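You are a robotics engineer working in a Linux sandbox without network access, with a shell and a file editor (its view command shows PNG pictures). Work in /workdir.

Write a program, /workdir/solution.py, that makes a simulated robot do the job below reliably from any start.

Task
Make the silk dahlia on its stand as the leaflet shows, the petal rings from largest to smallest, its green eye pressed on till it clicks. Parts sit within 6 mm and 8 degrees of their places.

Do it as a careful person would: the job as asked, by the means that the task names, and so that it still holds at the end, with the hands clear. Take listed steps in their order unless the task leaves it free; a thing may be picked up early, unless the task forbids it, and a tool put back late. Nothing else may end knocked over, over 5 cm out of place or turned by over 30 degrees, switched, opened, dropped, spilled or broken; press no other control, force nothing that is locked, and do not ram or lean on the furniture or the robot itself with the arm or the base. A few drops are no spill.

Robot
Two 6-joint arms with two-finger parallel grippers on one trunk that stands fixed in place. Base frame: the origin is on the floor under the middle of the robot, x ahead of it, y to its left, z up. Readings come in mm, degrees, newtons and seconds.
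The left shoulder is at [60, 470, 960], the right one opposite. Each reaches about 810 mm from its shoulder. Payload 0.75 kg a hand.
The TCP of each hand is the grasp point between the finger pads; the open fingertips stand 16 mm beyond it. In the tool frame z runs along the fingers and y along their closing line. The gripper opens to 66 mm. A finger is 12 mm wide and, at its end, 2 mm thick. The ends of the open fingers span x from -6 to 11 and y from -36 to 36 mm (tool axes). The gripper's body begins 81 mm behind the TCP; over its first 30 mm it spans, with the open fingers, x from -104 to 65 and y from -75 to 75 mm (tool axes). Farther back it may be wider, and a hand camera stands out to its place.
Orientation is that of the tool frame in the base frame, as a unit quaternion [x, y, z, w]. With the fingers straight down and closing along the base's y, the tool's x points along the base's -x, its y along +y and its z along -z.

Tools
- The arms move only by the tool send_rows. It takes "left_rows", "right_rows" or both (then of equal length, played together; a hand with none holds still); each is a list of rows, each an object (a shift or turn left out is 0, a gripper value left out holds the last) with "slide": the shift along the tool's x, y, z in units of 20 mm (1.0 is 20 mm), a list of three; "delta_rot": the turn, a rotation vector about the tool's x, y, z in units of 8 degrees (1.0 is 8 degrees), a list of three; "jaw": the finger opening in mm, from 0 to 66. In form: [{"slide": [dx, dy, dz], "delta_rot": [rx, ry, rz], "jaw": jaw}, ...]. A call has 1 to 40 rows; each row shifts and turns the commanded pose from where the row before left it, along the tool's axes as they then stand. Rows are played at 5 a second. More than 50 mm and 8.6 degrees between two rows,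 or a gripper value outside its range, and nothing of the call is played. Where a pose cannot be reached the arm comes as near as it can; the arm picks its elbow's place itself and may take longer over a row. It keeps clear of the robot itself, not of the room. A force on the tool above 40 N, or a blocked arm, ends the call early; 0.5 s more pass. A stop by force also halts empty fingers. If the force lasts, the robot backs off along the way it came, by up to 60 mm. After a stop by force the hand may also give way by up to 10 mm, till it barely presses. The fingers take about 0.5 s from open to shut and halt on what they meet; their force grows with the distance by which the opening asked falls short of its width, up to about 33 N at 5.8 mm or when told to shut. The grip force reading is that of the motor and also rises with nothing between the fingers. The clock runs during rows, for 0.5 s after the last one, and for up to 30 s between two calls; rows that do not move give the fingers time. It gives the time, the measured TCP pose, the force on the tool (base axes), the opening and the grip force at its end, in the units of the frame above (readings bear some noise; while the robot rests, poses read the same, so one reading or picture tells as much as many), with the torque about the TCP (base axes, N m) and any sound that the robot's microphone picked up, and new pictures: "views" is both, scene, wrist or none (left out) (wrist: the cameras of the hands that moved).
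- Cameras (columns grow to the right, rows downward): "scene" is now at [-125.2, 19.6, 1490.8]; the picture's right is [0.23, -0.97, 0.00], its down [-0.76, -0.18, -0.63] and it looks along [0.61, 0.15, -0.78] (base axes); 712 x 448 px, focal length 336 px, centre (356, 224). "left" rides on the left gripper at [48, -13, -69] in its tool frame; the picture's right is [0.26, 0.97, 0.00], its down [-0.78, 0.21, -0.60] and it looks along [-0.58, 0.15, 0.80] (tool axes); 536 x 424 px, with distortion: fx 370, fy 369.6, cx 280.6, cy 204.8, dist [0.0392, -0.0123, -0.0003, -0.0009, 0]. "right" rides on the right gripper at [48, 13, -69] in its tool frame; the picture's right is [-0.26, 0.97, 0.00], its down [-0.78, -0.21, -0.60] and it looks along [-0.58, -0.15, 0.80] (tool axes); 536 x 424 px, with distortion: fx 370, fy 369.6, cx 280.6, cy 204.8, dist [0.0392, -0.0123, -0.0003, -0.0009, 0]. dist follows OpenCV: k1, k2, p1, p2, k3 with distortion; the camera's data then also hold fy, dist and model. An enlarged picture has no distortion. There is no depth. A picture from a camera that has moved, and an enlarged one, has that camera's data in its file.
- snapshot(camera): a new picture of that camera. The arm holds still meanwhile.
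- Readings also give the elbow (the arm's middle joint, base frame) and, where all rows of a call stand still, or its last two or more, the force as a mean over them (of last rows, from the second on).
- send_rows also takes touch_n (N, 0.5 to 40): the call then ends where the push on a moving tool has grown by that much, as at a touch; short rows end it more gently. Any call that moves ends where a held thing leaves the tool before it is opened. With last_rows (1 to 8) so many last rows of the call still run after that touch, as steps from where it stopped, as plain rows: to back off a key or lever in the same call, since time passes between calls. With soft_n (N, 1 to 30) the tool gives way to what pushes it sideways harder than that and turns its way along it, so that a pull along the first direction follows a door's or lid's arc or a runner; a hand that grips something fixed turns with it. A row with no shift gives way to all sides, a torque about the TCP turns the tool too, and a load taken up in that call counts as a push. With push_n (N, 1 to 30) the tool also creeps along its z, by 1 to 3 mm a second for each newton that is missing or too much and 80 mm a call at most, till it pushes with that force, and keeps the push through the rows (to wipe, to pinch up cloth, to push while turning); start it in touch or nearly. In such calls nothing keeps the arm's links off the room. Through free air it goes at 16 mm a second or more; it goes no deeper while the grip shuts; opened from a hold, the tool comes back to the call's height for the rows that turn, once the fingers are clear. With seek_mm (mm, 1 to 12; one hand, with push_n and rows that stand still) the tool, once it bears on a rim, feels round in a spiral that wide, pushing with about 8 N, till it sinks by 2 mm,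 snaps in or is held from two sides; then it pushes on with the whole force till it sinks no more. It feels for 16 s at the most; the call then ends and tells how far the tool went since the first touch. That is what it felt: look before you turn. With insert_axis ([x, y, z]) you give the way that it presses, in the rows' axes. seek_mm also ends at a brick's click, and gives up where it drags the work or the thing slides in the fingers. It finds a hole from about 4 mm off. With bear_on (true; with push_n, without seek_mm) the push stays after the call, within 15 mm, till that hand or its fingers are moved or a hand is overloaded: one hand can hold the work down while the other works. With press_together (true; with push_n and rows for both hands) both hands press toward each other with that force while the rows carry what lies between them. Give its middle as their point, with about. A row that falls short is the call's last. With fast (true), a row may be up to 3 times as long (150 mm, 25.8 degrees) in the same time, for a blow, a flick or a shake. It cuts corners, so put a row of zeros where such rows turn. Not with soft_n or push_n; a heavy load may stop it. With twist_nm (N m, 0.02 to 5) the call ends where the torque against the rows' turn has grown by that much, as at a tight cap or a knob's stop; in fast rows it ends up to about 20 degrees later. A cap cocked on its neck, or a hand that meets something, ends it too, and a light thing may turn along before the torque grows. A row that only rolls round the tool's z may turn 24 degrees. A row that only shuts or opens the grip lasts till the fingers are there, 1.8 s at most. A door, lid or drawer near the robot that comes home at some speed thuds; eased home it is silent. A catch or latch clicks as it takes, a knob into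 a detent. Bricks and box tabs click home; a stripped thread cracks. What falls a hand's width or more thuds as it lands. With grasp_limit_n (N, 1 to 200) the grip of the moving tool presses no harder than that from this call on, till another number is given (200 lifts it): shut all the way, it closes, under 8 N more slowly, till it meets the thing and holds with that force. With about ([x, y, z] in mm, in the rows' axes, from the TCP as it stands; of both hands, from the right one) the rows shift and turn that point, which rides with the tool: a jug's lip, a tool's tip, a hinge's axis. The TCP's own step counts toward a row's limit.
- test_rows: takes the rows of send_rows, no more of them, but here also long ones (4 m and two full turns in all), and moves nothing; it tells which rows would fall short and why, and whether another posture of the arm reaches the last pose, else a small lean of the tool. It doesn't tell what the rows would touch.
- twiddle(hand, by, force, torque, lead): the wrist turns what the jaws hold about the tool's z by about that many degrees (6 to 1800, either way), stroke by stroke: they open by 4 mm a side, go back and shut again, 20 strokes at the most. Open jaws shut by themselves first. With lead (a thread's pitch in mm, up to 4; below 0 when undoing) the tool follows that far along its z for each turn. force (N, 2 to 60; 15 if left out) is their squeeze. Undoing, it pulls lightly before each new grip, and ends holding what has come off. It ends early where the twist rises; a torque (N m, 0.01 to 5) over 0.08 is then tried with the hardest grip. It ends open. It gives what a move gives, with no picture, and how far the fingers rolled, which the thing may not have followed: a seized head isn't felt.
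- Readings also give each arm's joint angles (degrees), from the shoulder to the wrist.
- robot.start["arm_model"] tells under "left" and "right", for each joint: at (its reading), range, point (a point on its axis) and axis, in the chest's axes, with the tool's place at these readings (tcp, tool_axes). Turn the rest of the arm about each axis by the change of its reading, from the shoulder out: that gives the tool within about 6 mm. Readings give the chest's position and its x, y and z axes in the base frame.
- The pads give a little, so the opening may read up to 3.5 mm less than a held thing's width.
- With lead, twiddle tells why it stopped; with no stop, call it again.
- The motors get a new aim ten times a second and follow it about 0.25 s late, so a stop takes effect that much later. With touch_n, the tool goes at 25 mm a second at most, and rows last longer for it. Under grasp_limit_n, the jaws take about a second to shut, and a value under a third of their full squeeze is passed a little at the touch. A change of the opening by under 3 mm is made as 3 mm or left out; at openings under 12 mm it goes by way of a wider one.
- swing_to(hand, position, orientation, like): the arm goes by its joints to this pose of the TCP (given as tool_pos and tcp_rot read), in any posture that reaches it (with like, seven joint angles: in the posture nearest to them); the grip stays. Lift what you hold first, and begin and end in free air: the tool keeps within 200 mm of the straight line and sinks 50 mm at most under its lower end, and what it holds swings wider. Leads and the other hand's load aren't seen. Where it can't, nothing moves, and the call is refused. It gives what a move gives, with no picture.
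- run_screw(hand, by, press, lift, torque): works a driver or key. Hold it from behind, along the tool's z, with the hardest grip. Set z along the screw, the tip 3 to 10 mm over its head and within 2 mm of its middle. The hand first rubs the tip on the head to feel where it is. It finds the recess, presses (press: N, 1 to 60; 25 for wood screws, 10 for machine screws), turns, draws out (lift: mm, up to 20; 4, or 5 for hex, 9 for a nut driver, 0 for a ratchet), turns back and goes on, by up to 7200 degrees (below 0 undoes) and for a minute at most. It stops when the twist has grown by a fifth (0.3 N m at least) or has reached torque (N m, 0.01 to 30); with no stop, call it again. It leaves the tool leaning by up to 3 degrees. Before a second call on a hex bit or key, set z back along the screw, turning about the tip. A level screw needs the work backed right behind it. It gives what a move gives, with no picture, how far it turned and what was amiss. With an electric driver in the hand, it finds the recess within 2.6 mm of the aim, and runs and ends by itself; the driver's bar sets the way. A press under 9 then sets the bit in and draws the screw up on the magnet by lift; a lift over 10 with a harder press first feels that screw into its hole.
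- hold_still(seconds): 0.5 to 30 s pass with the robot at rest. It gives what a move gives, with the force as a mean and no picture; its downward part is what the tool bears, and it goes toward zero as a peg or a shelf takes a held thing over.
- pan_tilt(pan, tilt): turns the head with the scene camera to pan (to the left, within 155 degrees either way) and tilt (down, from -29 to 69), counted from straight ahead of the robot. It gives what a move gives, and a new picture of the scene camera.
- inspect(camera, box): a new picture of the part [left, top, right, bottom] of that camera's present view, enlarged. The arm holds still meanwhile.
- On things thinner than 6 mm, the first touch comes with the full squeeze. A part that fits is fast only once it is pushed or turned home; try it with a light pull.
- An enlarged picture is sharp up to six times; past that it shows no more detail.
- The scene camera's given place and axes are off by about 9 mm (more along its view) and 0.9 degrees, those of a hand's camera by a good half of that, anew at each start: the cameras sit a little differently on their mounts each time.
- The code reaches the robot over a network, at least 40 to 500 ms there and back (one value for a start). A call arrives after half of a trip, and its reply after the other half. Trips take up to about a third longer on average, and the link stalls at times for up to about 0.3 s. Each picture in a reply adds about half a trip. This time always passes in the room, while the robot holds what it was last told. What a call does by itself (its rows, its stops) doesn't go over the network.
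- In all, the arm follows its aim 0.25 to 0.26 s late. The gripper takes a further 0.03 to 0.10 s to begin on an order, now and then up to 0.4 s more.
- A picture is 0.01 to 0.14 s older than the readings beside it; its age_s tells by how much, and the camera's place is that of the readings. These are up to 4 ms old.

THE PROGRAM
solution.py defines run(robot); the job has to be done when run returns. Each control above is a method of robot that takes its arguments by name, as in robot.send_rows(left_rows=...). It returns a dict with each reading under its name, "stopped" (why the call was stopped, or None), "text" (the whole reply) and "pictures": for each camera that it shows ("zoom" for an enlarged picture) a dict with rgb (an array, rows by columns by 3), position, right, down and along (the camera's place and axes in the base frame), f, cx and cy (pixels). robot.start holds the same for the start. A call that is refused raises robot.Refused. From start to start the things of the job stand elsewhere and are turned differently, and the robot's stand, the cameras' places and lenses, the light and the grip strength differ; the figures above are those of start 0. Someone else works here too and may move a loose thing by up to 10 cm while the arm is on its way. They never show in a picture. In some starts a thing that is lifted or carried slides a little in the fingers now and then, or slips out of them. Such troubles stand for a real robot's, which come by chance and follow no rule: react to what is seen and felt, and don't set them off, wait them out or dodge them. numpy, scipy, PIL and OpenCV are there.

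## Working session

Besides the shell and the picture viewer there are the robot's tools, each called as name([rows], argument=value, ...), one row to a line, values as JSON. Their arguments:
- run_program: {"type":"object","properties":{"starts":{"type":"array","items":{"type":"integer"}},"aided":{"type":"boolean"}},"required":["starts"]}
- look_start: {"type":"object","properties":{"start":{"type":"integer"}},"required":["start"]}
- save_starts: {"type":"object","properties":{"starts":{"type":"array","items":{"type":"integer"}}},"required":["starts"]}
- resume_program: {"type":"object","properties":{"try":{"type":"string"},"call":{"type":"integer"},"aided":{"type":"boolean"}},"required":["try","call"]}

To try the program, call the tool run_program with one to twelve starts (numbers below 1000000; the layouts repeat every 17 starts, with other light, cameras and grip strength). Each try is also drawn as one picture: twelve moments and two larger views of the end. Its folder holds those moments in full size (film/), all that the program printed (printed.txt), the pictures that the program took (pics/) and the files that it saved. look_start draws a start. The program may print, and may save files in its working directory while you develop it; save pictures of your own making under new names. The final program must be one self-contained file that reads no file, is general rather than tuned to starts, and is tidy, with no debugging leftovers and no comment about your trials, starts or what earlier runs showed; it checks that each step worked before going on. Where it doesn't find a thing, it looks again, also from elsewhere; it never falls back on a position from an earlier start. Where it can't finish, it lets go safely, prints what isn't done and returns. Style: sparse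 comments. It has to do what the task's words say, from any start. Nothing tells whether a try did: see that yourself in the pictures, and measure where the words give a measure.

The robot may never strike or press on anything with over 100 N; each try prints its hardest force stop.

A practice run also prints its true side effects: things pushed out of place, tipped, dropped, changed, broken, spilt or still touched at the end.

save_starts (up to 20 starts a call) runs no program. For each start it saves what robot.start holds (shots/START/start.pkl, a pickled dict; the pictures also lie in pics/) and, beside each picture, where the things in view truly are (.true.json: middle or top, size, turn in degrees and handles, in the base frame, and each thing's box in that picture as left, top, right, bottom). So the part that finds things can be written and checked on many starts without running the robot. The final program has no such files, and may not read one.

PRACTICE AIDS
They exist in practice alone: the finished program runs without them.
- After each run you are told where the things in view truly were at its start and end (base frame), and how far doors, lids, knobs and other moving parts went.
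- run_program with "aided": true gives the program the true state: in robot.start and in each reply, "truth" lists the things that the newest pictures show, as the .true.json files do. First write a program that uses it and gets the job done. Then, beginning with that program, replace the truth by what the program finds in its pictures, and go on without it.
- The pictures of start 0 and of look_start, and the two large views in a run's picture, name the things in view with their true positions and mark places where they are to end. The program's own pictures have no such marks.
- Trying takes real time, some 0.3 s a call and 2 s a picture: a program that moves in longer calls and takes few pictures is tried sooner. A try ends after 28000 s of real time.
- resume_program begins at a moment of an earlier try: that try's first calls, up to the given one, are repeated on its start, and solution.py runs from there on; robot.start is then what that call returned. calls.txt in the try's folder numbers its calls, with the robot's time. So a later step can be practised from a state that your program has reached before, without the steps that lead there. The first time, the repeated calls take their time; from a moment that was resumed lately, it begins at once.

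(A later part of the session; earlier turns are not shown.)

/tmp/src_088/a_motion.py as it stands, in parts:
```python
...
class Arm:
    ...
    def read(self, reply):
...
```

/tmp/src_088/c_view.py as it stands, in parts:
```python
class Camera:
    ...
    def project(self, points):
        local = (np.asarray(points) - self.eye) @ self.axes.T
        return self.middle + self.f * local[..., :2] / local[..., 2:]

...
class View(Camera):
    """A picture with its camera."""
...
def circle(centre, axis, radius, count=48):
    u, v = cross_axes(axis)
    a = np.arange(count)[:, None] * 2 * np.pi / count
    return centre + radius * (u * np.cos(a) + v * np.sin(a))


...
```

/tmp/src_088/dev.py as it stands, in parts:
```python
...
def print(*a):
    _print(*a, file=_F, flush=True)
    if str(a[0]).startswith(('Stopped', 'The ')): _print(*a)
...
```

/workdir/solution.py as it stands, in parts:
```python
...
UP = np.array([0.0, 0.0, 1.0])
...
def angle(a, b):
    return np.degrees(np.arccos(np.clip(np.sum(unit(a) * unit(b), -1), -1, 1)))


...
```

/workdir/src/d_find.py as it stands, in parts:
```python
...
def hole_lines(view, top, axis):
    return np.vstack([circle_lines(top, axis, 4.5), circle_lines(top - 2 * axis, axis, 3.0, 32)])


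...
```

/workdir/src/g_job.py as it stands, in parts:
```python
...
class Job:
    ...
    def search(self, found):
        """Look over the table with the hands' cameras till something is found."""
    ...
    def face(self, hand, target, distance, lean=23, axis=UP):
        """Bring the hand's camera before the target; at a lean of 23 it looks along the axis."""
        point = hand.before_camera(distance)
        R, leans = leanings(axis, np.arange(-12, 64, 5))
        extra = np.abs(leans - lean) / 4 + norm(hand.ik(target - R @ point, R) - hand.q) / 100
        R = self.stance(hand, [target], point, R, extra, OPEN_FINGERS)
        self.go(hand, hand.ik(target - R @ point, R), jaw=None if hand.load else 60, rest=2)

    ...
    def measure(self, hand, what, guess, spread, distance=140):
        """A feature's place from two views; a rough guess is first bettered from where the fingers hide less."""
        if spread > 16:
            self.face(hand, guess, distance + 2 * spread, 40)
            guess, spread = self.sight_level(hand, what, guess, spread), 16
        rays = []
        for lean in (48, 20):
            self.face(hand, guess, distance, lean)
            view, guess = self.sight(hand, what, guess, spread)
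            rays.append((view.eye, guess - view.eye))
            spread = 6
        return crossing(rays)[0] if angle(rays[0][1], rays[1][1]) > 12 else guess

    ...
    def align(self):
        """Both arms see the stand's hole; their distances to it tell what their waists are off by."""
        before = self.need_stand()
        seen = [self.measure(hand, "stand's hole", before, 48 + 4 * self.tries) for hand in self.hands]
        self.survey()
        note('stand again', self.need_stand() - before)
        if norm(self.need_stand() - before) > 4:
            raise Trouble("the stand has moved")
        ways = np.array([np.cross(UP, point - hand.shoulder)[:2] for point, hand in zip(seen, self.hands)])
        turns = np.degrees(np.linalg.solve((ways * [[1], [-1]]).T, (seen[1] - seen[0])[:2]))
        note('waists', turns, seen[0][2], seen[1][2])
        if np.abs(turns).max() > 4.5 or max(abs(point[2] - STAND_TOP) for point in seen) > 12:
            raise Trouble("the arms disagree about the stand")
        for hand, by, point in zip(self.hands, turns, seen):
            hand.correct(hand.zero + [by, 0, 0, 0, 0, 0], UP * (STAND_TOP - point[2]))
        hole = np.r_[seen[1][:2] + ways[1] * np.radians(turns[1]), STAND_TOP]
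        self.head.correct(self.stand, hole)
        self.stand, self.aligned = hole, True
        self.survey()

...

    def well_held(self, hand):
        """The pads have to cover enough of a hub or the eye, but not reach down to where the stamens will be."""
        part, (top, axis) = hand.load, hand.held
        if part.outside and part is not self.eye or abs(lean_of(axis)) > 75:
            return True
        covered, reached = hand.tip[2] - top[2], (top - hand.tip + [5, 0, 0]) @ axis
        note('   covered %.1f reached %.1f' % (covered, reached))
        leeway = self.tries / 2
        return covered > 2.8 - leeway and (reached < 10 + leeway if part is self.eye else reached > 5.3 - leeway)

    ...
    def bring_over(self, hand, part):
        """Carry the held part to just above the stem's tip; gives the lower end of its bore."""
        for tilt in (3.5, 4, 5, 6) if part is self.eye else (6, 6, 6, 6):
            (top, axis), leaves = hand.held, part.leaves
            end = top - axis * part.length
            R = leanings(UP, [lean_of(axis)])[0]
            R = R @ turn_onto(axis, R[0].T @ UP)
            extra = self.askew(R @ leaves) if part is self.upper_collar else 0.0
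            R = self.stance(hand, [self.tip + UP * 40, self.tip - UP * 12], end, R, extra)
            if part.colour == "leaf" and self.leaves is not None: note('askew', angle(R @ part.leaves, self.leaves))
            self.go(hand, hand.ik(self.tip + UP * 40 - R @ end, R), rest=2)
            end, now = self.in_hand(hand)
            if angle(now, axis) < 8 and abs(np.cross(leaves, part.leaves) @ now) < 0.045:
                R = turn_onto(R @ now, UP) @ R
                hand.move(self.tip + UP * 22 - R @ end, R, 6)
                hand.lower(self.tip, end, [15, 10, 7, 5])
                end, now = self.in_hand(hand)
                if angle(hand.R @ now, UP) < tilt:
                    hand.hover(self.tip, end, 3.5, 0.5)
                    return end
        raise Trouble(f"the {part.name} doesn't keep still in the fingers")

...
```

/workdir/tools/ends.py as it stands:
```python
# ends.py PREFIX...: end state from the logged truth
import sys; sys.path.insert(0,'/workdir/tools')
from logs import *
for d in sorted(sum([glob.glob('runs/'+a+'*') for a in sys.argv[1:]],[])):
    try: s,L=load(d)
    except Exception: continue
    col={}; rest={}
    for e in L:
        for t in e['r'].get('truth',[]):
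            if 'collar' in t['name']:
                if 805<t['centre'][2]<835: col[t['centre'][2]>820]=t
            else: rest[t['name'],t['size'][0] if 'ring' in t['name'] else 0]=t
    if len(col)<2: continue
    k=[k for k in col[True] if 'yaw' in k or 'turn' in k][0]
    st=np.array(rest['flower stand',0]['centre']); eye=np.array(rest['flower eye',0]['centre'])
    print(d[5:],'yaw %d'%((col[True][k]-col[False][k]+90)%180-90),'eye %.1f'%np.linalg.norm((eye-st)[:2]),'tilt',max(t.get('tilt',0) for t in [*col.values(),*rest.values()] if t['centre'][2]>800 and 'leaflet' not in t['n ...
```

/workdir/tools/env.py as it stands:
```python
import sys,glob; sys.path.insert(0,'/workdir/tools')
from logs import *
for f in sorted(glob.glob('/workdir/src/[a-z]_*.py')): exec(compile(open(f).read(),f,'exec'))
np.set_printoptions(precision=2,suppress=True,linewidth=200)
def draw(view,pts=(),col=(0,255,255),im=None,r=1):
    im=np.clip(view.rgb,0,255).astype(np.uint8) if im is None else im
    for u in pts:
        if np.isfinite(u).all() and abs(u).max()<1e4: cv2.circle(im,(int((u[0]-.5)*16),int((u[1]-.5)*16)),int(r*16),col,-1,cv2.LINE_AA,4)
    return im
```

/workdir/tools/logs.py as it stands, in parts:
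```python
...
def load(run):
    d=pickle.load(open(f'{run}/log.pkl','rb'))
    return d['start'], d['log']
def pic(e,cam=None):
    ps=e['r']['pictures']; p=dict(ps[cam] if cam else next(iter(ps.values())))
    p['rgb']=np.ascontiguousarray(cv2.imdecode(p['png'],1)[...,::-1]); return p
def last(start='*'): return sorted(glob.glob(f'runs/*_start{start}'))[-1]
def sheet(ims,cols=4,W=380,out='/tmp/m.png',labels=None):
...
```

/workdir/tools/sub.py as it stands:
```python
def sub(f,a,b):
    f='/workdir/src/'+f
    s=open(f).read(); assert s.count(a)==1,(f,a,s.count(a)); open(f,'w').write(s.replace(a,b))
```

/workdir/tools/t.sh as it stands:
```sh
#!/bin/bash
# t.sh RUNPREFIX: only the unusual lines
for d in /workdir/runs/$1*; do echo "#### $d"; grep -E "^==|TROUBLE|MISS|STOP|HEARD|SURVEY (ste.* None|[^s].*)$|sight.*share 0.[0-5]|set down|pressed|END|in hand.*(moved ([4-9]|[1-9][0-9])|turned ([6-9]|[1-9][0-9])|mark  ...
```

```bash
cd /workdir; bash tools/t.sh 092 120 | grep -v pressed; python3 tools/ends.py 092
```

```text
#### /workdir/runs/092_start262
== align []
  [97]    sight stand's hole [416.01  58.4  769.98] share 0.46
  [109]    sight stand's hole [415.49  54.98 779.23] share 0.53
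  [111]    sight stand's hole [415.37  55.   777.03] share 0.54
== put_on ['62 mm ring']
  [593] MISS [  1.08   1.05 -10.63] [0.8 1.1 2.2]
== put_on ['eye']
  [751] TROUBLE a place is out of the right hand's reach
  [756] set down eye [ 525.5  -449.5   748.29] tilt 10
END calls 838 cpu 119
#### /workdir/runs/092_start266
== align []
  [107]    sight stand's hole [440.48 127.95 780.  ] share 0.00
  [107] TROUBLE the stand's hole is not where it was expected
  [136]    sight stand's hole [440.48 127.98 780.  ] share 0.00
  [136] TROUBLE the stand's hole is not where it was expected
  [165]    sight stand's hole [440.5 128.  780. ] share 0.00
  [165] TROUBLE the stand's hole is not where it was expected
== set_stem []
  [282] MISS
== put_on ['eye']
END calls 940 cpu 135
#### /workdir/runs/092_start267
== put_on ['124 mm ring']
  [387] STOP stopped in row 18 (left hand): the held thing left the tool; the commanded pose is now the measured one
  [387] TROUBLE stopped in row 18 (left hand): the held thing left the tool; the commanded pose is now the measured one
  [402] SURVEY 124 mm ring None None
  [431] SURVEY 124 mm ring None None
  [475] NOTE search [600.  90. 740.]
== put_on ['96 mm ring']
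  [596] TROUBLE a smaller ring lies where the 96 mm ring was expected
  [637] STOP stopped in row 18 (left hand): the held thing left the tool; the commanded pose is now the measured one
  [637] TROUBLE stopped in row 18 (left hand): the held thing left the tool; the commanded pose is now the measured one
  [652] SURVEY 96 mm ring None None
  [683] SURVEY 96 mm ring None None
  [690] NOTE in flower [ 18.5   39.99 -42.39] [0.1  0.23 0.97]
  [710] TROUBLE the 96 mm ring has to be taken anew
  [712] set down 96 mm ring [525.5  525.5  745.99] tilt 11
== put_on ['62 mm ring']
  [865] in hand [-3.8   1.19 22.44] moved 3.4 turned 6.6 lean 39.1 side -6.5 seen 39.0 -7.4 mark 1.00 57.7
== put_on ['eye']
END calls 1063 cpu 181
#### /workdir/runs/092_start268
== align []
  [105]    sight stand's hole [388.69  20.77 764.43] share 0.49
  [109]    sight stand's hole [377.75  25.63 764.53] share 0.55
  [111]    sight stand's hole [377.75  25.63 764.53] share 0.00
  [111] TROUBLE the stand's hole is not where it was expected
== put_on ['eye']
  [764] in hand [ 3.78 -0.82 18.66] moved 1.9 turned 8.5 lean 51.0 side 0.0 seen 52.3 -1.4 mark 0.68 14.5
  [803] in hand [11.44 -0.3  16.86] moved 7.8 turned 10.8 lean 55.4 side 0.5 seen 56.3 3.1 mark 0.51 14.7
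  [804] HEARD thud
  [806] TROUBLE the eye has not clicked
  [841] TROUBLE a place is out of the right hand's reach
  [870] TROUBLE a place is out of the right hand's reach
  [898] TROUBLE a place is out of the right hand's reach
  [923] TROUBLE a place is out of the right hand's reach
  [959] in hand [ 5.35 -0.48 26.77] moved 4.3 turned 6.5 lean 141.6 side 0.0 seen 143.1 -0.5 mark 0.58 14.5
  [961] TROUBLE the eye has to be taken anew
  [966] set down eye [ 525.5  -449.5   748.91] tilt 98
  [1021] in hand [ 4.22  0.18 11.41] moved 1.8 turned 7.5 lean 51.6 side 0.5 seen 51.0 5.8 mark 0.75 14.7
  [1045] TROUBLE the eye doesn't keep still in the fingers
  [1050] set down eye [ 475.5  -474.5   748.71] tilt 14
  [1073] NOTE stand moved [-26.89  -4.47   0.  ] [ 0.18 -0.4   0.  ]
END calls 1137 cpu 199
#### /workdir/runs/092_start269
== survey []
  [13] SURVEY eye None None
== align []
  [121] SURVEY eye None None
  [131] SURVEY eye None None
== put_on ['62 mm ring']
  [600] in hand [-2.47  4.31 23.49] moved 4.6 turned 13.1 lean 33.6 side -11.9 seen 33.1 -12.6 mark 1.00 58.5
== put_on ['eye']
  [761] TROUBLE the grip on the eye is poor
  [821] MISS [ 0.95  2.4  -2.85] [ 0.4 -0.1  8.6]
END calls 862 cpu 115
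#### /workdir/runs/092_start270
== align []
  [99]    sight stand's hole [383.08  70.59 767.97] share 0.54
== put_on ['124 mm ring']
  [385] TROUBLE the 124 mm ring sits badly in the fingers
  [387] set down 124 mm ring [700.5  550.5  744.59] tilt 1
== put_on ['eye']
END calls 839 cpu 118
#### /workdir/runs/092_start271
== align []
  [101]    sight stand's hole [485.94 -11.75 773.74] share 0.00
  [101] TROUBLE the stand's hole is not where it was expected
== put_on ['48 mm ring']
  [650] TROUBLE the 48 mm ring is not in the fingers
  [655] set down 48 mm ring [ 525.5  -474.5   746.21] tilt 13
== put_on ['eye']
  [802] TROUBLE the grip on the eye is poor
  [842] in hand [ 5.12  0.08 12.46] moved 4.8 turned 0.5 lean 38.4 side 0.0 seen 36.0 -0.4 mark 0.58 14.6
END calls 886 cpu 130
#### /workdir/runs/092_start272
== put_on ['82 mm ring']
  [569] TROUBLE the 82 mm ring has to be taken anew
  [571] set down 82 mm ring [450.5   50.5  744.65] tilt 1
== put_on ['eye']
END calls 870 cpu 114
092_start262 yaw 0 eye 3.2 tilt 1 | 092_start266 yaw 2 eye 2.8 tilt 5 | 092_start267 yaw 8 eye 3.6 tilt 6 | 092_start268 yaw 0 eye 4.5 tilt 2 | 092_start269 yaw 0 eye 3.2 tilt 1 | 092_start270 yaw -4 eye 3.6 tilt 1 | 092_start271 yaw -6 eye 2.8 tilt 3 | 092_start272 yaw 0 eye 4.1 tilt 4 | 
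```

```bash
cd /workdir && grep -h -E "waists|stand again" runs/092_start266/notes.txt; cat > /tmp/a.py <<'EOF'
exec(open('/workdir/tools/env.py').read())
ims=[];lab=[]
for d,a,b in (('092_start266',95,200),('092_start268',95,112),('092_start271',95,102)):
    s,L=load('runs/'+d)
    for e in L[a:b]:
        for name,eye,axes,guess,ax,ar,out in e.get('shape',[]):
            if name=='hole_lines':
                print(d,e['n'],guess,ar,out[0],'%.2f'%out[2])
                v=View(pic(e)); v.eye,v.axes=eye,axes
                ims.append(draw(v,v.project(circle(guess,v.axes[2],ar[1])),(255,0,255),r=2)); lab.append(d[-3:]+':%d'%e['n'])
sheet(ims[:42],7,200,labels=lab)
EOF
python3 /tmp/a.py
```

```text
  [209] stand again [-0.07 -0.11  0.  ]
  [209] waists [-0.87  1.35] 777.3595145919544 782.0694143612906
092_start266 97 [440.48 127.95 780.  ] [0.6, 48] [484.23 115.25 773.44] 0.86
092_start266 98 [484.23 115.25 773.44] [0.6, 10] [482.89 115.33 775.9 ] 0.75
092_start266 100 [481.11 115.38 780.  ] [0.6, 16] [482.72 115.16 776.74] 0.78
092_start266 101 [482.72 115.16 776.74] [0.6, 10] [482.73 115.12 776.83] 0.74
092_start266 103 [482.73 115.12 776.83] [0.6, 6] [482.48 114.83 777.06] 0.70
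092_start266 106 [440.48 127.95 780.  ] [0.6, 48] [440.48 127.95 780.  ] 0.00
092_start266 107 [440.48 127.95 780.  ] [0.6, 10] [440.48 127.95 780.  ] 0.00
092_start266 126 [440.48 127.98 780.  ] [0.6, 52] [482.11 114.16 774.07] 1.00
092_start266 127 [482.11 114.16 774.07] [0.6, 10] [482.29 114.3  775.44] 0.76
092_start266 129 [482.65 114.77 780.  ] [0.6, 16] [482.19 114.95 777.23] 0.78
092_start266 130 [482.19 114.95 777.23] [0.6, 10] [481.95 114.85 776.76] 0.75
092_start266 132 [481.95 114.85 776.76] [0.6, 6] [482.1  115.32 776.59] 0.68
092_start266 135 [440.48 127.98 780.  ] [0.6, 52] [440.48 127.98 780.  ] 0.00
092_start266 136 [440.48 127.98 780.  ] [0.6, 10] [440.48 127.98 780.  ] 0.00
092_start266 155 [440.5 128.  780. ] [0.6, 56] [482.55 114.05 773.88] 0.96
092_start266 156 [482.55 114.05 773.88] [0.6, 10] [482.63 114.72 776.49] 0.71
092_start266 158 [482.72 115.57 780.  ] [0.6, 16] [481.97 114.72 776.81] 0.79
092_start266 159 [481.97 114.72 776.81] [0.6, 10] [481.97 114.7  776.5 ] 0.71
092_start266 161 [481.97 114.7  776.5 ] [0.6, 6] [481.88 115.23 776.41] 0.75
092_start266 164 [440.5 128.  780. ] [0.6, 56] [440.5 128.  780. ] 0.00
092_start266 165 [440.5 128.  780. ] [0.6, 10] [440.5 128.  780. ] 0.00
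092_start266 184 [440.49 128.   780.  ] [0.6, 60] [484.34 115.53 771.78] 0.89
092_start266 185 [484.34 115.53 771.78] [0.6, 10] [482.36 115.45 776.28] 0.82
092_start266 187 [480.88 115.34 780.  ] [0.6, 16] [482.96 115.11 776.66] 0.78
092_start266 188 [482.96 115.11 776.66] [0.6, 10] [482.86 115.03 776.84] 0.74
092_start266 190 [482.86 115.03 776.84] [0.6, 6] [482.73 114.76 776.48] 0.69
092_start266 193 [440.49 128.   780.  ] [0.6, 60] [491.72  98.79 779.91] 0.85
092_start266 194 [491.72  98.79 779.91] [0.6, 10] [491.65  98.73 781.21] 0.75
092_start266 196 [491.75  98.9  780.  ] [0.6, 16] [490.93  98.48 782.37] 0.76
092_start266 197 [490.93  98.48 782.37] [0.6, 10] [490.94  98.38 782.48] 0.70
092_start266 199 [490.94  98.38 782.48] [0.6, 6] [490.64  98.39 782.07] 0.66
092_start268 96 [375.61  21.07 772.29] [0.6, 10] [374.63  21.29 775.56] 0.78
092_start268 98 [373.17  21.45 780.  ] [0.6, 16] [375.07  21.2  775.91] 0.79
092_start268 99 [375.07  21.2  775.91] [0.6, 10] [374.86  21.13 776.48] 0.74
092_start268 101 [374.86  21.13 776.48] [0.6, 6] [374.59  20.65 775.69] 0.68
092_start268 104 [375.42  22.3  780.  ] [0.6, 48] [383.86  19.75 776.49] 0.79
092_start268 105 [383.86  19.75 776.49] [0.6, 10] [388.69  20.77 764.43] 0.49
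092_start268 108 [383.05  19.56 780.  ] [0.6, 16] [380.97  21.57 774.64] 0.57
092_start268 109 [380.97  21.57 774.64] [0.6, 10] [377.75  25.63 764.53] 0.55
092_start268 111 [377.75  25.63 764.53] [0.6, 6] [377.75  25.63 764.53] 0.00
092_start271 96 [485.24 -11.51 774.25] [0.6, 10] [484.88 -11.49 775.43] 0.78
092_start271 98 [483.16 -11.22 780.  ] [0.6, 16] [485.9  -11.75 773.82] 0.75
092_start271 99 [485.9  -11.75 773.82] [0.6, 10] [485.94 -11.75 773.74] 0.75
092_start271 101 [485.94 -11.75 773.74] [0.6, 6] [485.94 -11.75 773.74] 0.00
```

```bash
cd /workdir && cat > /tmp/a.py <<'EOF'
exec(open('/workdir/tools/env.py').read())
ims=[];lab=[]
for d,ns in (('092_start268',(104,105,108,109,111)),('092_start271',(101,)),('092_start262',(97,109,111)),('092_start270',(99,))):
    s,L=load('runs/'+d)
    for n in ns:
        e=L[n-1]
        for name,eye,axes,guess,ax,ar,out in e.get('shape',[]):
            if name=='hole_lines':
                v=View(pic(e)); v.eye,v.axes=eye,axes
                ims.append(draw(v,v.project(hole_lines(v,*out[:2]).mean(1)),(255,0,255),r=1)); lab.append(d[-3:]+':%d'%e['n'])
sheet(ims[:42],5,280,labels=lab)
EOF
python3 /tmp/a.py; sed -n '/put_on \[.eye/,$p' runs/092_start268/notes.txt | cut -c1-150 | head -60
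```

```text
== put_on ['eye']
  [740]    view [2.1  2.37 0.2 ] tilt 1 1 mark 1.00
  [743]    view [2.33 2.51 0.79] tilt 1 1 mark 0.84
  [752] at [-0.39  0.64  0.38] up -0.5 [-1.  -2.1  1.8] tilt 0 lean 39
  [754] in hand [ 4.55 -0.03 12.68] moved 0.2 turned 0.0 lean 38.7 side 0.0 seen 38.8 0.5 mark 0.77 14.5
  [754]    covered 5.5 reached 8.4
  [756] in hand [ 4.22 -0.2  13.74] moved 1.1 turned 0.8 lean 39.5 side 0.2 seen 40.1 -0.1 mark 0.78 14.5
  [758] in hand [ 3.48 -0.65 16.83] moved 3.2 turned 3.0 lean 42.5 side 0.0 seen 46.6 -2.6 mark 0.64 14.5
  [764] in hand [ 3.78 -0.82 18.66] moved 1.9 turned 8.5 lean 51.0 side 0.0 seen 52.3 -1.4 mark 0.68 14.5
  [766] in hand [ 4.08 -0.52 16.08] moved 2.6 turned 4.0 lean 47.0 side 0.0 seen 43.5 -1.4 mark 0.69 14.5
  [772] in hand [ 3.69 -0.87 16.91] moved 1.0 turned 2.8 lean 44.9 side -1.9 seen 46.3 -2.4 mark 0.69 14.5
  [799] pressed [  0.54   0.28 -16.86] [-2.2 -2.7 28. ]
  [803] in hand [11.44 -0.3  16.86] moved 7.8 turned 10.8 lean 55.4 side 0.5 seen 56.3 3.1 mark 0.51 14.7
  [804] HEARD thud
  [806] TROUBLE the eye has not clicked
  [823] top eye dz 8.3 miss 1.2 share 0.36
  [826] top eye dz -3.9 miss 1.8 share 0.24
  [829] top eye dz 6.4 miss 2.3 share 0.38
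  [832] top eye dz -1.5 miss 0.2 share 0.26
  [837]    view [ 13.92   1.89 -22.2 ] tilt 178 178 mark 0.95
  [841]    view [ 15.32   1.32 -25.15] tilt 173 173 mark 0.85
  [841] TROUBLE a place is out of the right hand's reach
  [863]    view [ 14.05   1.98 -22.72] tilt 178 178 mark 0.89
  [867]    view [ 14.96   1.53 -24.51] tilt 172 172 mark 0.83
  [870]    view [ 14.72   2.74 -24.36] tilt 174 174 mark 0.76
  [870] TROUBLE a place is out of the right hand's reach
  [892]    view [ 14.01   1.48 -22.51] tilt 179 179 mark 0.97
  [895]    view [ 11.34  -3.05 -17.19] tilt 94 94 mark 0.62
  [898]    view [ 14.79   1.06 -22.26] tilt 179 179 mark 0.71
  [898] TROUBLE a place is out of the right hand's reach
  [920]    view [ 13.91   1.73 -22.27] tilt 178 178 mark 0.96
  [923]    view [ 14.61   0.9  -22.71] tilt 179 179 mark 0.73
  [923] TROUBLE a place is out of the right hand's reach
  [944]    view [ 13.93   1.51 -22.22] tilt 179 179 mark 0.96
  [947]    view [ 14.1    1.13 -21.54] tilt 178 178 mark 0.78
  [957] at [ 0.75 -0.27  0.03] up -0.5 [-6.1 -5.   3.1] tilt 180 lean 135
  [959] in hand [ 5.35 -0.48 26.77] moved 4.3 turned 6.5 lean 141.6 side 0.0 seen 143.1 -0.5 mark 0.58 14.5
  [961] in hand [ 6.63 -0.43 24.07] moved 3.0 turned 1.6 lean 140.1 side -0.5 seen 138.5 -2.4 mark 0.60 14.5
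  [961] TROUBLE the eye has to be taken anew
  [966] set down eye [ 525.5  -449.5   748.91] tilt 98
  [993]    view [  5.44   7.55 -15.04] tilt 91 91 mark 0.88
  [996]    view [  5.25   6.89 -13.79] tilt 88 88 mark 1.00
  [1009] at [-0.32 -0.72  0.51] up -0.2 [-2.7 -0.9  1.7] tilt 89 lean 57
  [1011] in hand [ 4.03 -0.14 13.01] moved 1.5 turned 0.5 lean 55.6 side 0.5 seen 55.6 4.8 mark 0.82 14.7
  [1011]    covered 5.1 reached 7.9
  [1013] in hand [ 3.73  0.23 13.95] moved 1.1 turned 4.6 lean 56.6 side 5.0 seen 57.6 5.3 mark 0.89 14.7
  [1015] in hand [ 4.25  0.52 13.17] moved 1.0 turned 0.7 lean 57.1 side 5.6 seen 56.6 5.8 mark 0.76 14.7
  [1021] in hand [ 4.22  0.18 11.41] moved 1.8 turned 7.5 lean 51.6 side 0.5 seen 51.0 5.8 mark 0.75 14.7
  [1023] in hand [ 4.2   0.08 12.55] moved 1.1 turned 1.5 lean 53.1 side 0.5 seen 55.8 5.6 mark 0.76 14.7
  [1029] in hand [ 4.27  0.46 12.71] moved 0.4 turned 5.4 lean 55.5 side 5.3 seen 55.1 5.1 mark 0.81 14.7
  [1031] in hand [ 4.24  0.58 12.58] moved 0.2 turned 0.7 lean 54.8 side 5.6 seen 54.6 6.0 mark 0.75 14.7
  [1037] in hand [ 4.27  0.2  11.4 ] moved 1.2 turned 5.9 lean 51.8 side 0.5 seen 51.1 5.7 mark 0.73 14.7
  [1039] in hand [ 4.47  0.75 10.65] moved 1.0 turned 5.5 lean 50.4 side 5.8 seen 49.7 6.0 mark 0.77 14.7
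  [1045] in hand [ 4.22  0.12 11.92] moved 1.4 turned 5.5 lean 51.9 side 0.5 seen 53.1 5.3 mark 0.82 14.7
  [1045] TROUBLE the eye doesn't keep still in the fingers
  [1050] set down eye [ 475.5  -474.5   748.71] tilt 14
  [1073] NOTE stand moved [-26.89  -4.47   0.  ] [ 0.18 -0.4   0.  ]
  [1080]    view [ 8.73 -1.73 -8.98] tilt 1 1 mark 1.00
  [1083]    view [ 8.55 -1.59 -7.35] tilt 3 3 mark 0.93
  [1093] at [0.21 0.12 0.42] up -0.2 [-4.7  0.7  1.8] tilt 0 lean 33
```

View /tmp/m.png

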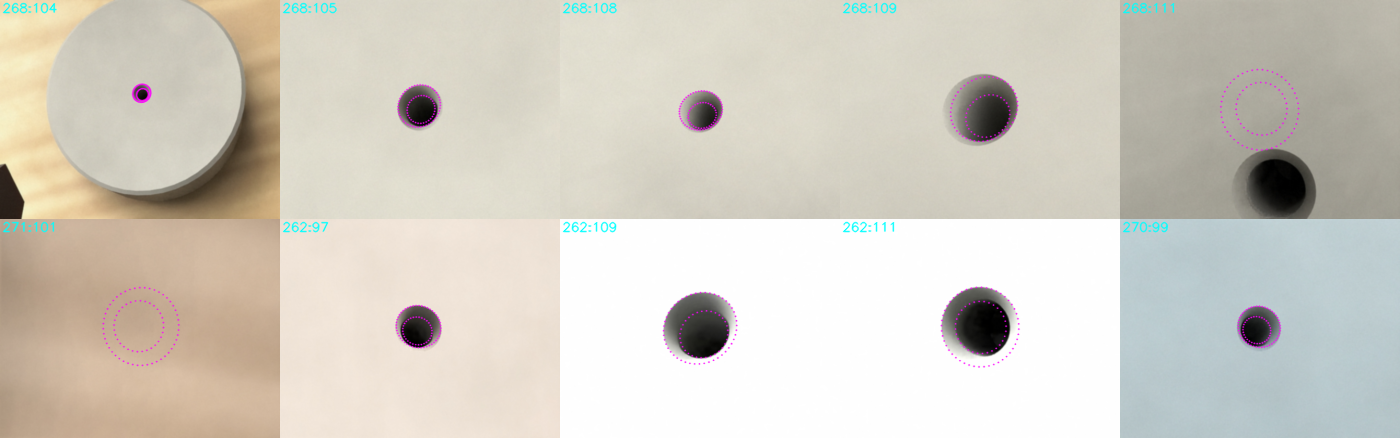

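```bash
cd /workdir && cat > /tmp/a.py <<'EOF'
import glob,re
rows=[]
for d in sorted(glob.glob('runs/0[5-9]*')):
    try: t=open(d+'/notes.txt').read()
    except: continue
    if "['eye']" not in t: continue
    L=t[t.index("['eye']"):].split('\n'); last=None; heard=False
    for l in L:
        m=re.search(r'in hand \[(.*?)\].* lean (\S+) side',l)
        if m: last=[float(x) for x in m[1].split()]+[float(m[2])]; heard=False
        if 'HEARD' in l and 'thud' not in l: heard=True
        m=re.search(r'pressed \[(.*?)\] \[(.*?)\]',l)
        if m and last: rows.append((last[2],last[0],last[3],float(m[1].split()[2]),float(m[2].split()[2]),heard,d[5:]))
rows.sort(reverse=True)
print(len(rows),sum(r[5] for r in rows))
for r in rows[:16]: print(r)
print('deep without click'); [print(r) for r in rows if not r[5] and r[3]<-3.5]
EOF
python3 /tmp/a.py
```

```text
120 111
(16.91, 3.69, 44.9, -16.86, 28.0, False, '092_start268')
(14.78, 3.64, 62.9, -2.05, 10.6, False, '074_start188')
(14.61, 3.5, 63.4, -11.35, 13.9, True, '074_start188')
(14.58, 2.58, 39.2, -12.38, 12.0, True, '086_start238')
(14.44, 3.85, 39.8, -10.71, 10.7, True, '064_start157')
(14.29, 3.58, 39.8, -11.52, 13.5, True, '068_start176')
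(14.25, 4.29, 43.7, -12.18, 8.1, True, '064_start159')
(14.24, 5.87, 61.8, -10.21, 13.7, True, '082_start222')
(14.21, 4.05, 40.0, -11.83, 11.8, True, '061_start138')
(14.15, 3.92, 39.0, -12.19, 12.1, True, '050_start114')
(14.15, 3.26, 40.3, -11.27, 10.4, True, '065_start166')
(14.09, 3.82, 39.2, -10.38, 10.7, True, '061_start132')
(14.08, 4.89, 40.0, -11.6, 8.7, True, '068_start172')
(14.05, 4.84, 60.7, -10.44, 12.5, True, '061_start137')
(14.03, 3.78, 41.1, -12.07, 12.7, True, '060_start119')
(14.02, 4.76, 38.8, -11.59, 9.9, True, '065_start167')
deep without click
(16.91, 3.69, 44.9, -16.86, 28.0, False, '092_start268')
(12.71, 4.13, 40.7, -13.28, 26.3, False, '068_start173')
```

```bash
cd /workdir && cat > /tmp/e.py <<'EOF'
exec(open('/workdir/tools/sub.py').read())
sub('g_job.py','''before, 48 + 4 * self.tries)''','''before, 65 + 4 * min(self.tries, 6))''')
sub('g_job.py','''            self.face(hand, guess, distance + 2 * spread, 40)
''','''            self.face(hand, guess, 270, 40)
''')
sub('g_job.py','''            rays.append((view.eye, guess - view.eye))
            spread = 6
''','''            rays.append((view.eye, guess - view.eye))
''')
sub('g_job.py','''    def well_held(self, hand):
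''','''    def well_held(self, hand, leeway=0):
''')
sub('g_job.py','''        leeway = self.tries / 2
''','''        leeway += self.tries / 2
''')
sub('g_job.py','''                if angle(hand.R @ now, UP) < tilt:
''','''                if part is self.eye and not self.well_held(hand, 1):
                    break
                if angle(hand.R @ now, UP) < tilt:
''')
EOF
python3 /tmp/e.py && ./build.sh && grep -n "def measure" -A14 solution.py; cat > /tmp/a.py <<'EOF'
import glob,re,numpy as np
R=[]
for d in sorted(glob.glob('runs/0[6-9]*')):
    try: t=open(d+'/notes.txt').read()
    except: continue
    if "['eye']" not in t: continue
    last=None
    for l in t[t.index("['eye']"):].split('\n'):
        m=re.search(r'in hand \[(.*?)\].* lean (\S+) side',l)
        if m: last=[float(x) for x in m[1].split()]+[float(m[2])]
        if 'pressed' in l and last:
            a=np.radians(last[3]); R.append((np.array(last[:3])-[2.9,0,17.5]+[5,0,0])@[np.sin(a),0,-np.cos(a)])
print(np.sort(R)[[0,1,2,len(R)//2,-5,-4,-3,-2,-1]])
EOF
python3 /tmp/a.py
```

```text
1403:    def measure(self, hand, what, guess, spread, distance=140):
1404-        """A feature's place from two views; a rough guess is first bettered from where the fingers hide less."""
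1405-        if spread > 16:
1406-            self.face(hand, guess, 270, 40)
1407-            guess, spread = self.sight_level(hand, what, guess, spread), 16
1408-        rays = []
1409-        for lean in (48, 20):
1410-            self.face(hand, guess, distance, lean)
1411-            view, guess = self.sight(hand, what, guess, spread)
1412-            rays.append((view.eye, guess - view.eye))
1413-        return crossing(rays)[0] if angle(rays[0][1], rays[1][1]) > 12 else guess
1414-
1415-    def outline(self, hand, part):
1416-        """The top and axis of the crown or the stem, however it lies, from its outline in slanting views."""
1417-        planes, ways = [], unit(UP + heading(hand.q[0] + 20 * self.tries + np.array([180, 300, 60, 120, 240, 0])))
[ 4.5049169   5.22073504  5.88573966  7.69403653  9.35441525  9.36448407
  9.7084927   9.7556216  10.55805265]
```

run_program(starts=[266,273,274,275,276,277,278,279], aided=true)

```text
start 266: the program ran to its end; ended at 1593 s after 872 calls; force stops 0; side effects: none; picture: runs/093_start266/film.png
truly, at the start (base frame, mm): flower stand middle [474.0, 111.0, 760.0], turned 25.0 degrees; dahlia stem middle [555.0, -268.0, 837.0], turned -87.0 degrees; dahlia leaf collar middle [510.0, -153.0, 757.0], turned -87.0 degrees; dahlia leaf collar middle [592.0, -116.0, 757.0], turned -81.0 degrees; dahlia calyx middle [449.0, -154.0, 754.0], turned -98.0 degrees; petal ring middle [602.0, 438.0, 754.0], turned 14.0 degrees; petal ring middle [392.0, 307.0, 758.0], turned 163.0 degrees; petal ring middle [443.0, 448.0, 760.0], turned 51.0 degrees; petal ring middle [538.0, 287.0, 761.0], turned 74.0 degrees; petal ring middle [316.0, -93.0, 762.0], turned 150.0 degrees; petal ring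 middle [364.0, -217.0, 760.0], turned 142.0 degrees; stamen crown middle [507.0, -266.0, 755.0], turned -44.0 degrees; flower eye middle [592.0, -307.0, 755.0], turned -112.0 degrees; dahlia trimmings board middle [464.0, -195.0, 757.0], turned -87.0 degrees; dahlia parts board middle [464.0, 335.0, 747.0], turned -96.0 degrees
truly, at the end (base frame, mm): flower stand middle [474.0, 111.0, 760.0], turned 25.0 degrees; dahlia leaf collar middle [473.0, 111.0, 829.0], turned -23.0 degrees; dahlia leaf collar middle [473.0, 111.0, 811.0], turned -25.0 degrees; petal ring middle [472.0, 111.0, 856.0], turned -21.0 degrees; petal ring middle [473.0, 111.0, 869.0], turned 46.0 degrees; petal ring middle [472.0, 111.0, 881.0], turned -87.0 degrees; petal ring middle [472.0, 111.0, 891.0], turned 60.0 degrees; petal ring middle [472.0, 111.0, 900.0], turned 131.0 degrees; petal ring middle [471.0, 111.0, 907.0], turned -56.0 degrees; stamen crown middle [471.0, 111.0, 911.0], turned 65.0 degrees; flower eye middle [471.0, 111.0, 921.0], turned -142.0 degrees; dahlia parts board middle [464.0, 335.0, 747.0], turned -96.0 degrees

start 273: the program ran to its end; ended at 1253 s after 831 calls; force stops 0; side effects: none; picture: runs/093_start273/film.png
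truly, at the start (base frame, mm): flower stand middle [397.0, -22.0, 760.0], turned 150.0 degrees; dahlia stem middle [570.0, -413.0, 837.0], turned -90.0 degrees; dahlia leaf collar middle [532.0, -295.0, 757.0], turned -90.0 degrees; dahlia leaf collar middle [599.0, -295.0, 757.0], turned -90.0 degrees; dahlia calyx middle [464.0, -254.0, 754.0], turned -90.0 degrees; petal ring middle [564.0, 324.0, 754.0], turned -108.0 degrees; petal ring middle [366.0, 146.0, 758.0], turned -164.0 degrees; petal ring middle [299.0, 351.0, 757.0], turned -160.0 degrees; petal ring middle [561.0, 175.0, 761.0], turned -135.0 degrees; petal ring middle [349.0, -265.0, 762.0], turned 27.0 degrees; petal ring middle [418.0, -447.0, 760.0], turned 105.0 degrees; stamen crown middle [523.0, -434.0, 755.0], turned 156.0 degrees; flower eye middle [593.0, -478.0, 747.0], turned -56.0 degrees; dahlia trimmings board middle [483.0, -334.0, 757.0], turned -90.0 degrees; dahlia parts board middle [452.0, 232.0, 747.0], turned -93.0 degrees
truly, at the end (base frame, mm): flower stand middle [397.0, -22.0, 760.0], turned 150.0 degrees; dahlia leaf collar middle [396.0, -23.0, 811.0], turned 53.0 degrees; dahlia leaf collar middle [396.0, -23.0, 829.0], turned 58.0 degrees; petal ring middle [395.0, -23.0, 856.0], turned -130.0 degrees; petal ring middle [396.0, -23.0, 869.0], turned -122.0 degrees; petal ring middle [395.0, -23.0, 881.0], turned -104.0 degrees; petal ring middle [394.0, -24.0, 891.0], turned -162.0 degrees; petal ring middle [394.0, -23.0, 900.0], turned -54.0 degrees; petal ring middle [394.0, -24.0, 907.0], turned -92.0 degrees; stamen crown middle [394.0, -24.0, 911.0], turned -145.0 degrees; flower eye middle [394.0, -24.0, 921.0], turned 95.0 degrees; dahlia trimmings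 board middle [483.0, -335.0, 757.0], turned -90.0 degrees

start 274: the program ran to its end; ended at 1417 s after 774 calls; force stops 0; side effects: none; picture: runs/093_start274/film.png
truly, at the start (base frame, mm): flower stand middle [486.0, 19.0, 760.0], turned 12.0 degrees; dahlia stem middle [557.0, -357.0, 837.0], turned -85.0 degrees; dahlia leaf collar middle [531.0, -148.0, 751.0], turned -73.0 degrees; dahlia leaf collar middle [600.0, -186.0, 757.0], turned -76.0 degrees; dahlia calyx middle [531.0, -261.0, 754.0], turned -49.0 degrees; petal ring middle [546.0, 415.0, 754.0], turned 118.0 degrees; petal ring middle [350.0, 174.0, 756.0], turned -91.0 degrees; petal ring middle [315.0, 353.0, 758.0], turned -79.0 degrees; petal ring middle [541.0, 198.0, 761.0], turned -84.0 degrees; petal ring middle [321.0, -212.0, 762.0], turned -65.0 degrees; petal ring middle [379.0, -329.0, 760.0], turned -65.0 degrees; stamen crown middle [391.0, -391.0, 755.0], turned 117.0 degrees; flower eye middle [536.0, -320.0, 755.0], turned 82.0 degrees; dahlia trimmings board middle [464.0, -287.0, 757.0], turned -85.0 degrees; dahlia parts board middle [471.0, 299.0, 747.0], turned -91.0 degrees
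truly, at the end (base frame, mm): flower stand middle [486.0, 19.0, 760.0], turned 12.0 degrees; dahlia leaf collar middle [485.0, 21.0, 829.0], turned -14.0 degrees; dahlia leaf collar middle [485.0, 20.0, 811.0], turned -16.0 degrees; petal ring middle [484.0, 21.0, 856.0], turned 125.0 degrees; petal ring middle [484.0, 22.0, 869.0], turned -88.0 degrees; petal ring middle [484.0, 22.0, 881.0], turned 12.0 degrees; petal ring middle [485.0, 22.0, 891.0], turned -69.0 degrees; petal ring middle [484.0, 23.0, 900.0], turned 105.0 degrees; petal ring middle [484.0, 23.0, 907.0], turned 124.0 degrees; stamen crown middle [484.0, 23.0, 911.0], turned -71.0 degrees; flower eye middle [484.0, 22.0, 921.0], turned -169.0 degrees; dahlia parts board middle [471.0, 299.0, 747.0], turned -91.0 degrees; dahlia trimmings board middle [464.0, -287.0, 757.0], turned -85.0 degrees

start 275: the program ran to its end; ended at 1368 s after 828 calls; force stops 0; side effects: none; picture: runs/093_start275/film.png
truly, at the start (base frame, mm): flower stand middle [493.0, 19.0, 760.0], turned -158.0 degrees; dahlia stem middle [552.0, -358.0, 837.0], turned -90.0 degrees; dahlia leaf collar middle [331.0, -362.0, 757.0], turned -92.0 degrees; dahlia leaf collar middle [609.0, -172.0, 757.0], turned 76.0 degrees; dahlia calyx middle [495.0, -223.0, 754.0], turned -100.0 degrees; petal ring middle [528.0, 413.0, 753.0], turned 37.0 degrees; petal ring middle [399.0, 179.0, 758.0], turned 96.0 degrees; petal ring middle [328.0, 416.0, 759.0], turned 157.0 degrees; petal ring middle [550.0, 214.0, 761.0], turned -90.0 degrees; petal ring middle [317.0, -190.0, 762.0], turned -174.0 degrees; petal ring middle [626.0, -332.0, 754.0], turned -90.0 degrees; stamen crown middle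 [555.0, -305.0, 755.0], turned 24.0 degrees; flower eye middle [477.0, -354.0, 755.0], turned -81.0 degrees; dahlia trimmings board middle [465.0, -280.0, 757.0], turned -90.0 degrees; dahlia parts board middle [465.0, 290.0, 747.0], turned -90.0 degrees
truly, at the end (base frame, mm): flower stand middle [493.0, 19.0, 760.0], turned -158.0 degrees; dahlia leaf collar middle [494.0, 19.0, 811.0], turned 106.0 degrees; dahlia leaf collar middle [494.0, 19.0, 829.0], turned 106.0 degrees; petal ring middle [495.0, 19.0, 856.0], turned -70.0 degrees; petal ring middle [496.0, 19.0, 869.0], turned -170.0 degrees; petal ring middle [495.0, 18.0, 881.0], turned 24.0 degrees; petal ring middle [495.0, 18.0, 891.0], turned -5.0 degrees; petal ring middle [496.0, 19.0, 900.0], turned 26.0 degrees; petal ring middle [496.0, 19.0, 907.0], turned -85.0 degrees; stamen crown middle [496.0, 19.0, 911.0], turned 160.0 degrees; flower eye middle [496.0, 19.0, 921.0], turned 70.0 degrees; dahlia trimmings board middle [465.0, -280.0, 757.0], turned -90.0 degrees; dahlia parts board middle [465.0, 290.0, 747.0], turned -90.0 degrees

start 276: the program ran to its end; ended at 1177 s after 762 calls; force stops 0; side effects: none; picture: runs/093_start276/film.png
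truly, at the start (base frame, mm): flower stand middle [424.0, 56.0, 760.0], turned -79.0 degrees; dahlia stem middle [552.0, -358.0, 837.0], turned -90.0 degrees; dahlia leaf collar middle [331.0, -198.0, 757.0], turned -51.0 degrees; dahlia leaf collar middle [629.0, -363.0, 750.0], turned 121.0 degrees; dahlia calyx middle [499.0, -215.0, 754.0], turned -71.0 degrees; petal ring middle [497.0, 380.0, 754.0], turned -93.0 degrees; petal ring middle [308.0, 212.0, 758.0], turned 86.0 degrees; petal ring middle [322.0, 419.0, 760.0], turned -175.0 degrees; petal ring middle [446.0, 226.0, 761.0], turned 35.0 degrees; petal ring middle [592.0, -167.0, 762.0], turned -107.0 degrees; petal ring middle [377.0, -298.0, 760.0], turned -77.0 degrees; stamen crown middle [534.0, -398.0, 755.0], turned -158.0 degrees; flower eye middle [480.0, -369.0, 755.0], turned 17.0 degrees; dahlia trimmings board middle [465.0, -280.0, 757.0], turned -90.0 degrees; dahlia parts board middle [446.0, 306.0, 747.0], turned -93.0 degrees
truly, at the end (base frame, mm): flower stand middle [424.0, 56.0, 760.0], turned -79.0 degrees; dahlia leaf collar middle [425.0, 55.0, 811.0], turned 157.0 degrees; dahlia leaf collar middle [425.0, 56.0, 829.0], turned 154.0 degrees; petal ring middle [426.0, 55.0, 856.0], turned -165.0 degrees; petal ring middle [425.0, 55.0, 869.0], turned -41.0 degrees; petal ring middle [426.0, 54.0, 881.0], turned 52.0 degrees; petal ring middle [426.0, 54.0, 891.0], turned 81.0 degrees; petal ring middle [426.0, 54.0, 900.0], turned -53.0 degrees; petal ring middle [426.0, 54.0, 907.0], turned 113.0 degrees; stamen crown middle [426.0, 53.0, 911.0], turned 179.0 degrees; flower eye middle [427.0, 54.0, 921.0], turned 133.0 degrees; dahlia parts board middle [446.0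, 306.0, 747.0], turned -93.0 degrees

start 277: the program ran to its end; ended at 1121 s after 751 calls; force stops 0; side effects: none; picture: runs/093_start277/film.png
truly, at the start (base frame, mm): flower stand middle [405.0, -38.0, 760.0], turned -141.0 degrees; dahlia stem middle [558.0, -400.0, 837.0], turned -89.0 degrees; dahlia leaf collar middle [516.0, -283.0, 757.0], turned -89.0 degrees; dahlia leaf collar middle [583.0, -281.0, 757.0], turned -89.0 degrees; dahlia calyx middle [447.0, -244.0, 754.0], turned -89.0 degrees; petal ring middle [580.0, 367.0, 754.0], turned 178.0 degrees; petal ring middle [378.0, 138.0, 758.0], turned 118.0 degrees; petal ring middle [408.0, 365.0, 760.0], turned 174.0 degrees; petal ring middle [559.0, 180.0, 761.0], turned -61.0 degrees; petal ring middle [305.0, -257.0, 756.0], turned 18.0 degrees; petal ring middle [366.0, -424.0, 760.0], turned -12.0 degrees; stamen crown middle [465.0, -462.0, 747.0], turned -39.0 degrees; flower eye middle [514.0, -370.0, 755.0], turned 52.0 degrees; dahlia parts board middle [448.0, 256.0, 747.0], turned -88.0 degrees; dahlia trimmings board middle [469.0, -324.0, 757.0], turned -89.0 degrees; dahlia leaflet middle [756.0, -17.0, 873.0], turned -88.0 degrees
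truly, at the end (base frame, mm): flower stand middle [405.0, -38.0, 760.0], turned -141.0 degrees; dahlia leaf collar middle [403.0, -37.0, 811.0], turned 78.0 degrees; dahlia leaf collar middle [403.0, -38.0, 829.0], turned 74.0 degrees; petal ring middle [403.0, -37.0, 856.0], turned -127.0 degrees; petal ring middle [402.0, -37.0, 869.0], turned -121.0 degrees; petal ring middle [402.0, -37.0, 881.0], turned 20.0 degrees; petal ring middle [401.0, -37.0, 891.0], turned 29.0 degrees; petal ring middle [401.0, -37.0, 900.0], turned -44.0 degrees; petal ring middle [401.0, -37.0, 907.0], turned -81.0 degrees; stamen crown middle [401.0, -37.0, 911.0], turned -77.0 degrees; flower eye middle [401.0, -37.0, 921.0], turned 113.0 degrees; dahlia trimmings board middle [466.0, -325.0, 757.0], turned -89.0 degrees; dahlia parts board middle [448.0, 255.0, 747.0], turned -88.0 degrees

start 278: the program ran to its end; ended at 1324 s after 807 calls; force stops 0; side effects: none; picture: runs/093_start278/film.png
truly, at the start (base frame, mm): flower stand middle [440.0, -38.0, 760.0], turned -58.0 degrees; dahlia stem middle [552.0, -358.0, 837.0], turned -90.0 degrees; dahlia leaf collar middle [513.0, -240.0, 757.0], turned -90.0 degrees; dahlia leaf collar middle [594.0, -199.0, 757.0], turned -117.0 degrees; dahlia calyx middle [445.0, -200.0, 754.0], turned -90.0 degrees; petal ring middle [625.0, 350.0, 748.0], turned 108.0 degrees; petal ring middle [327.0, 261.0, 758.0], turned 83.0 degrees; petal ring middle [446.0, 400.0, 760.0], turned 42.0 degrees; petal ring middle [447.0, 242.0, 761.0], turned 71.0 degrees; petal ring middle [312.0, -147.0, 755.0], turned 174.0 degrees; petal ring middle [627.0, -315.0, 754.0], turned -18.0 degrees; stamen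 crown middle [591.0, -390.0, 755.0], turned 95.0 degrees; flower eye middle [452.0, -376.0, 755.0], turned 25.0 degrees; dahlia trimmings board middle [465.0, -280.0, 757.0], turned -90.0 degrees
truly, at the end (base frame, mm): flower stand middle [440.0, -38.0, 760.0], turned -58.0 degrees; dahlia leaf collar middle [439.0, -37.0, 811.0], turned -65.0 degrees; dahlia leaf collar middle [438.0, -37.0, 829.0], turned -66.0 degrees; dahlia calyx middle [439.0, -36.0, 844.0], turned 106.0 degrees; petal ring middle [438.0, -36.0, 856.0], turned 59.0 degrees; petal ring middle [438.0, -36.0, 869.0], turned -96.0 degrees; petal ring middle [437.0, -36.0, 881.0], turned -158.0 degrees; petal ring middle [437.0, -36.0, 891.0], turned -163.0 degrees; petal ring middle [437.0, -36.0, 900.0], turned 29.0 degrees; petal ring middle [436.0, -36.0, 907.0], turned -34.0 degrees; stamen crown middle [437.0, -36.0, 911.0], turned -24.0 degrees; flower eye middle [437.0, -36.0, 921.0], turned 121.0 degrees; dahlia parts board middle [450.0, 331.0, 747.0], turned -94.0 degrees; dahlia trimmings board middle [465.0, -280.0, 757.0], turned -90.0 degrees

start 279: the program ran to its end; ended at 2106 s after 1117 calls; force stops 0; side effects: none; picture: runs/093_start279/film.png
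truly, at the start (base frame, mm): flower stand middle [414.0, 54.0, 760.0], turned -13.0 degrees; dahlia stem middle [602.0, -308.0, 837.0], turned -90.0 degrees; dahlia leaf collar middle [569.0, -196.0, 757.0], turned 77.0 degrees; dahlia leaf collar middle [630.0, -190.0, 757.0], turned -90.0 degrees; dahlia calyx middle [495.0, -150.0, 754.0], turned -90.0 degrees; petal ring middle [661.0, 471.0, 754.0], turned -36.0 degrees; petal ring middle [476.0, 274.0, 758.0], turned 125.0 degrees; petal ring middle [484.0, 468.0, 760.0], turned -73.0 degrees; petal ring middle [360.0, 418.0, 754.0], turned -19.0 degrees; petal ring middle [385.0, -97.0, 755.0], turned 111.0 degrees; petal ring middle [411.0, -363.0, 753.0], turned 60.0 degrees; stamen crown middle [459.0, -254.0, 755.0], turned -123.0 degrees; flower eye middle [641.0, -313.0, 755.0], turned 131.0 degrees; dahlia trimmings board middle [515.0, -230.0, 757.0], turned -90.0 degrees
truly, at the end (base frame, mm): flower stand middle [414.0, 54.0, 760.0], turned -13.0 degrees; dahlia leaf collar middle [414.0, 53.0, 829.0], turned -138.0 degrees; dahlia leaf collar middle [414.0, 53.0, 811.0], turned -138.0 degrees; petal ring middle [414.0, 52.0, 856.0], turned -118.0 degrees; petal ring middle [414.0, 51.0, 869.0], turned 130.0 degrees; petal ring middle [414.0, 52.0, 881.0], turned 148.0 degrees; petal ring middle [360.0, 418.0, 754.0], turned -19.0 degrees; petal ring middle [385.0, -97.0, 755.0], turned 111.0 degrees; petal ring middle [410.0, -363.0, 753.0], turned 61.0 degrees; stamen crown middle [459.0, -254.0, 755.0], turned -123.0 degrees; flower eye middle [641.0, -313.0, 755.0], turned 131.0 degrees; dahlia parts board middle [531.0, 381.0, 747.0], turned -90.0 degrees
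Stopped, as the 82 mm ring is not to be seen. Not in place: 82 mm ring, 62 mm ring, 48 mm ring, stamen crown, eye.
```

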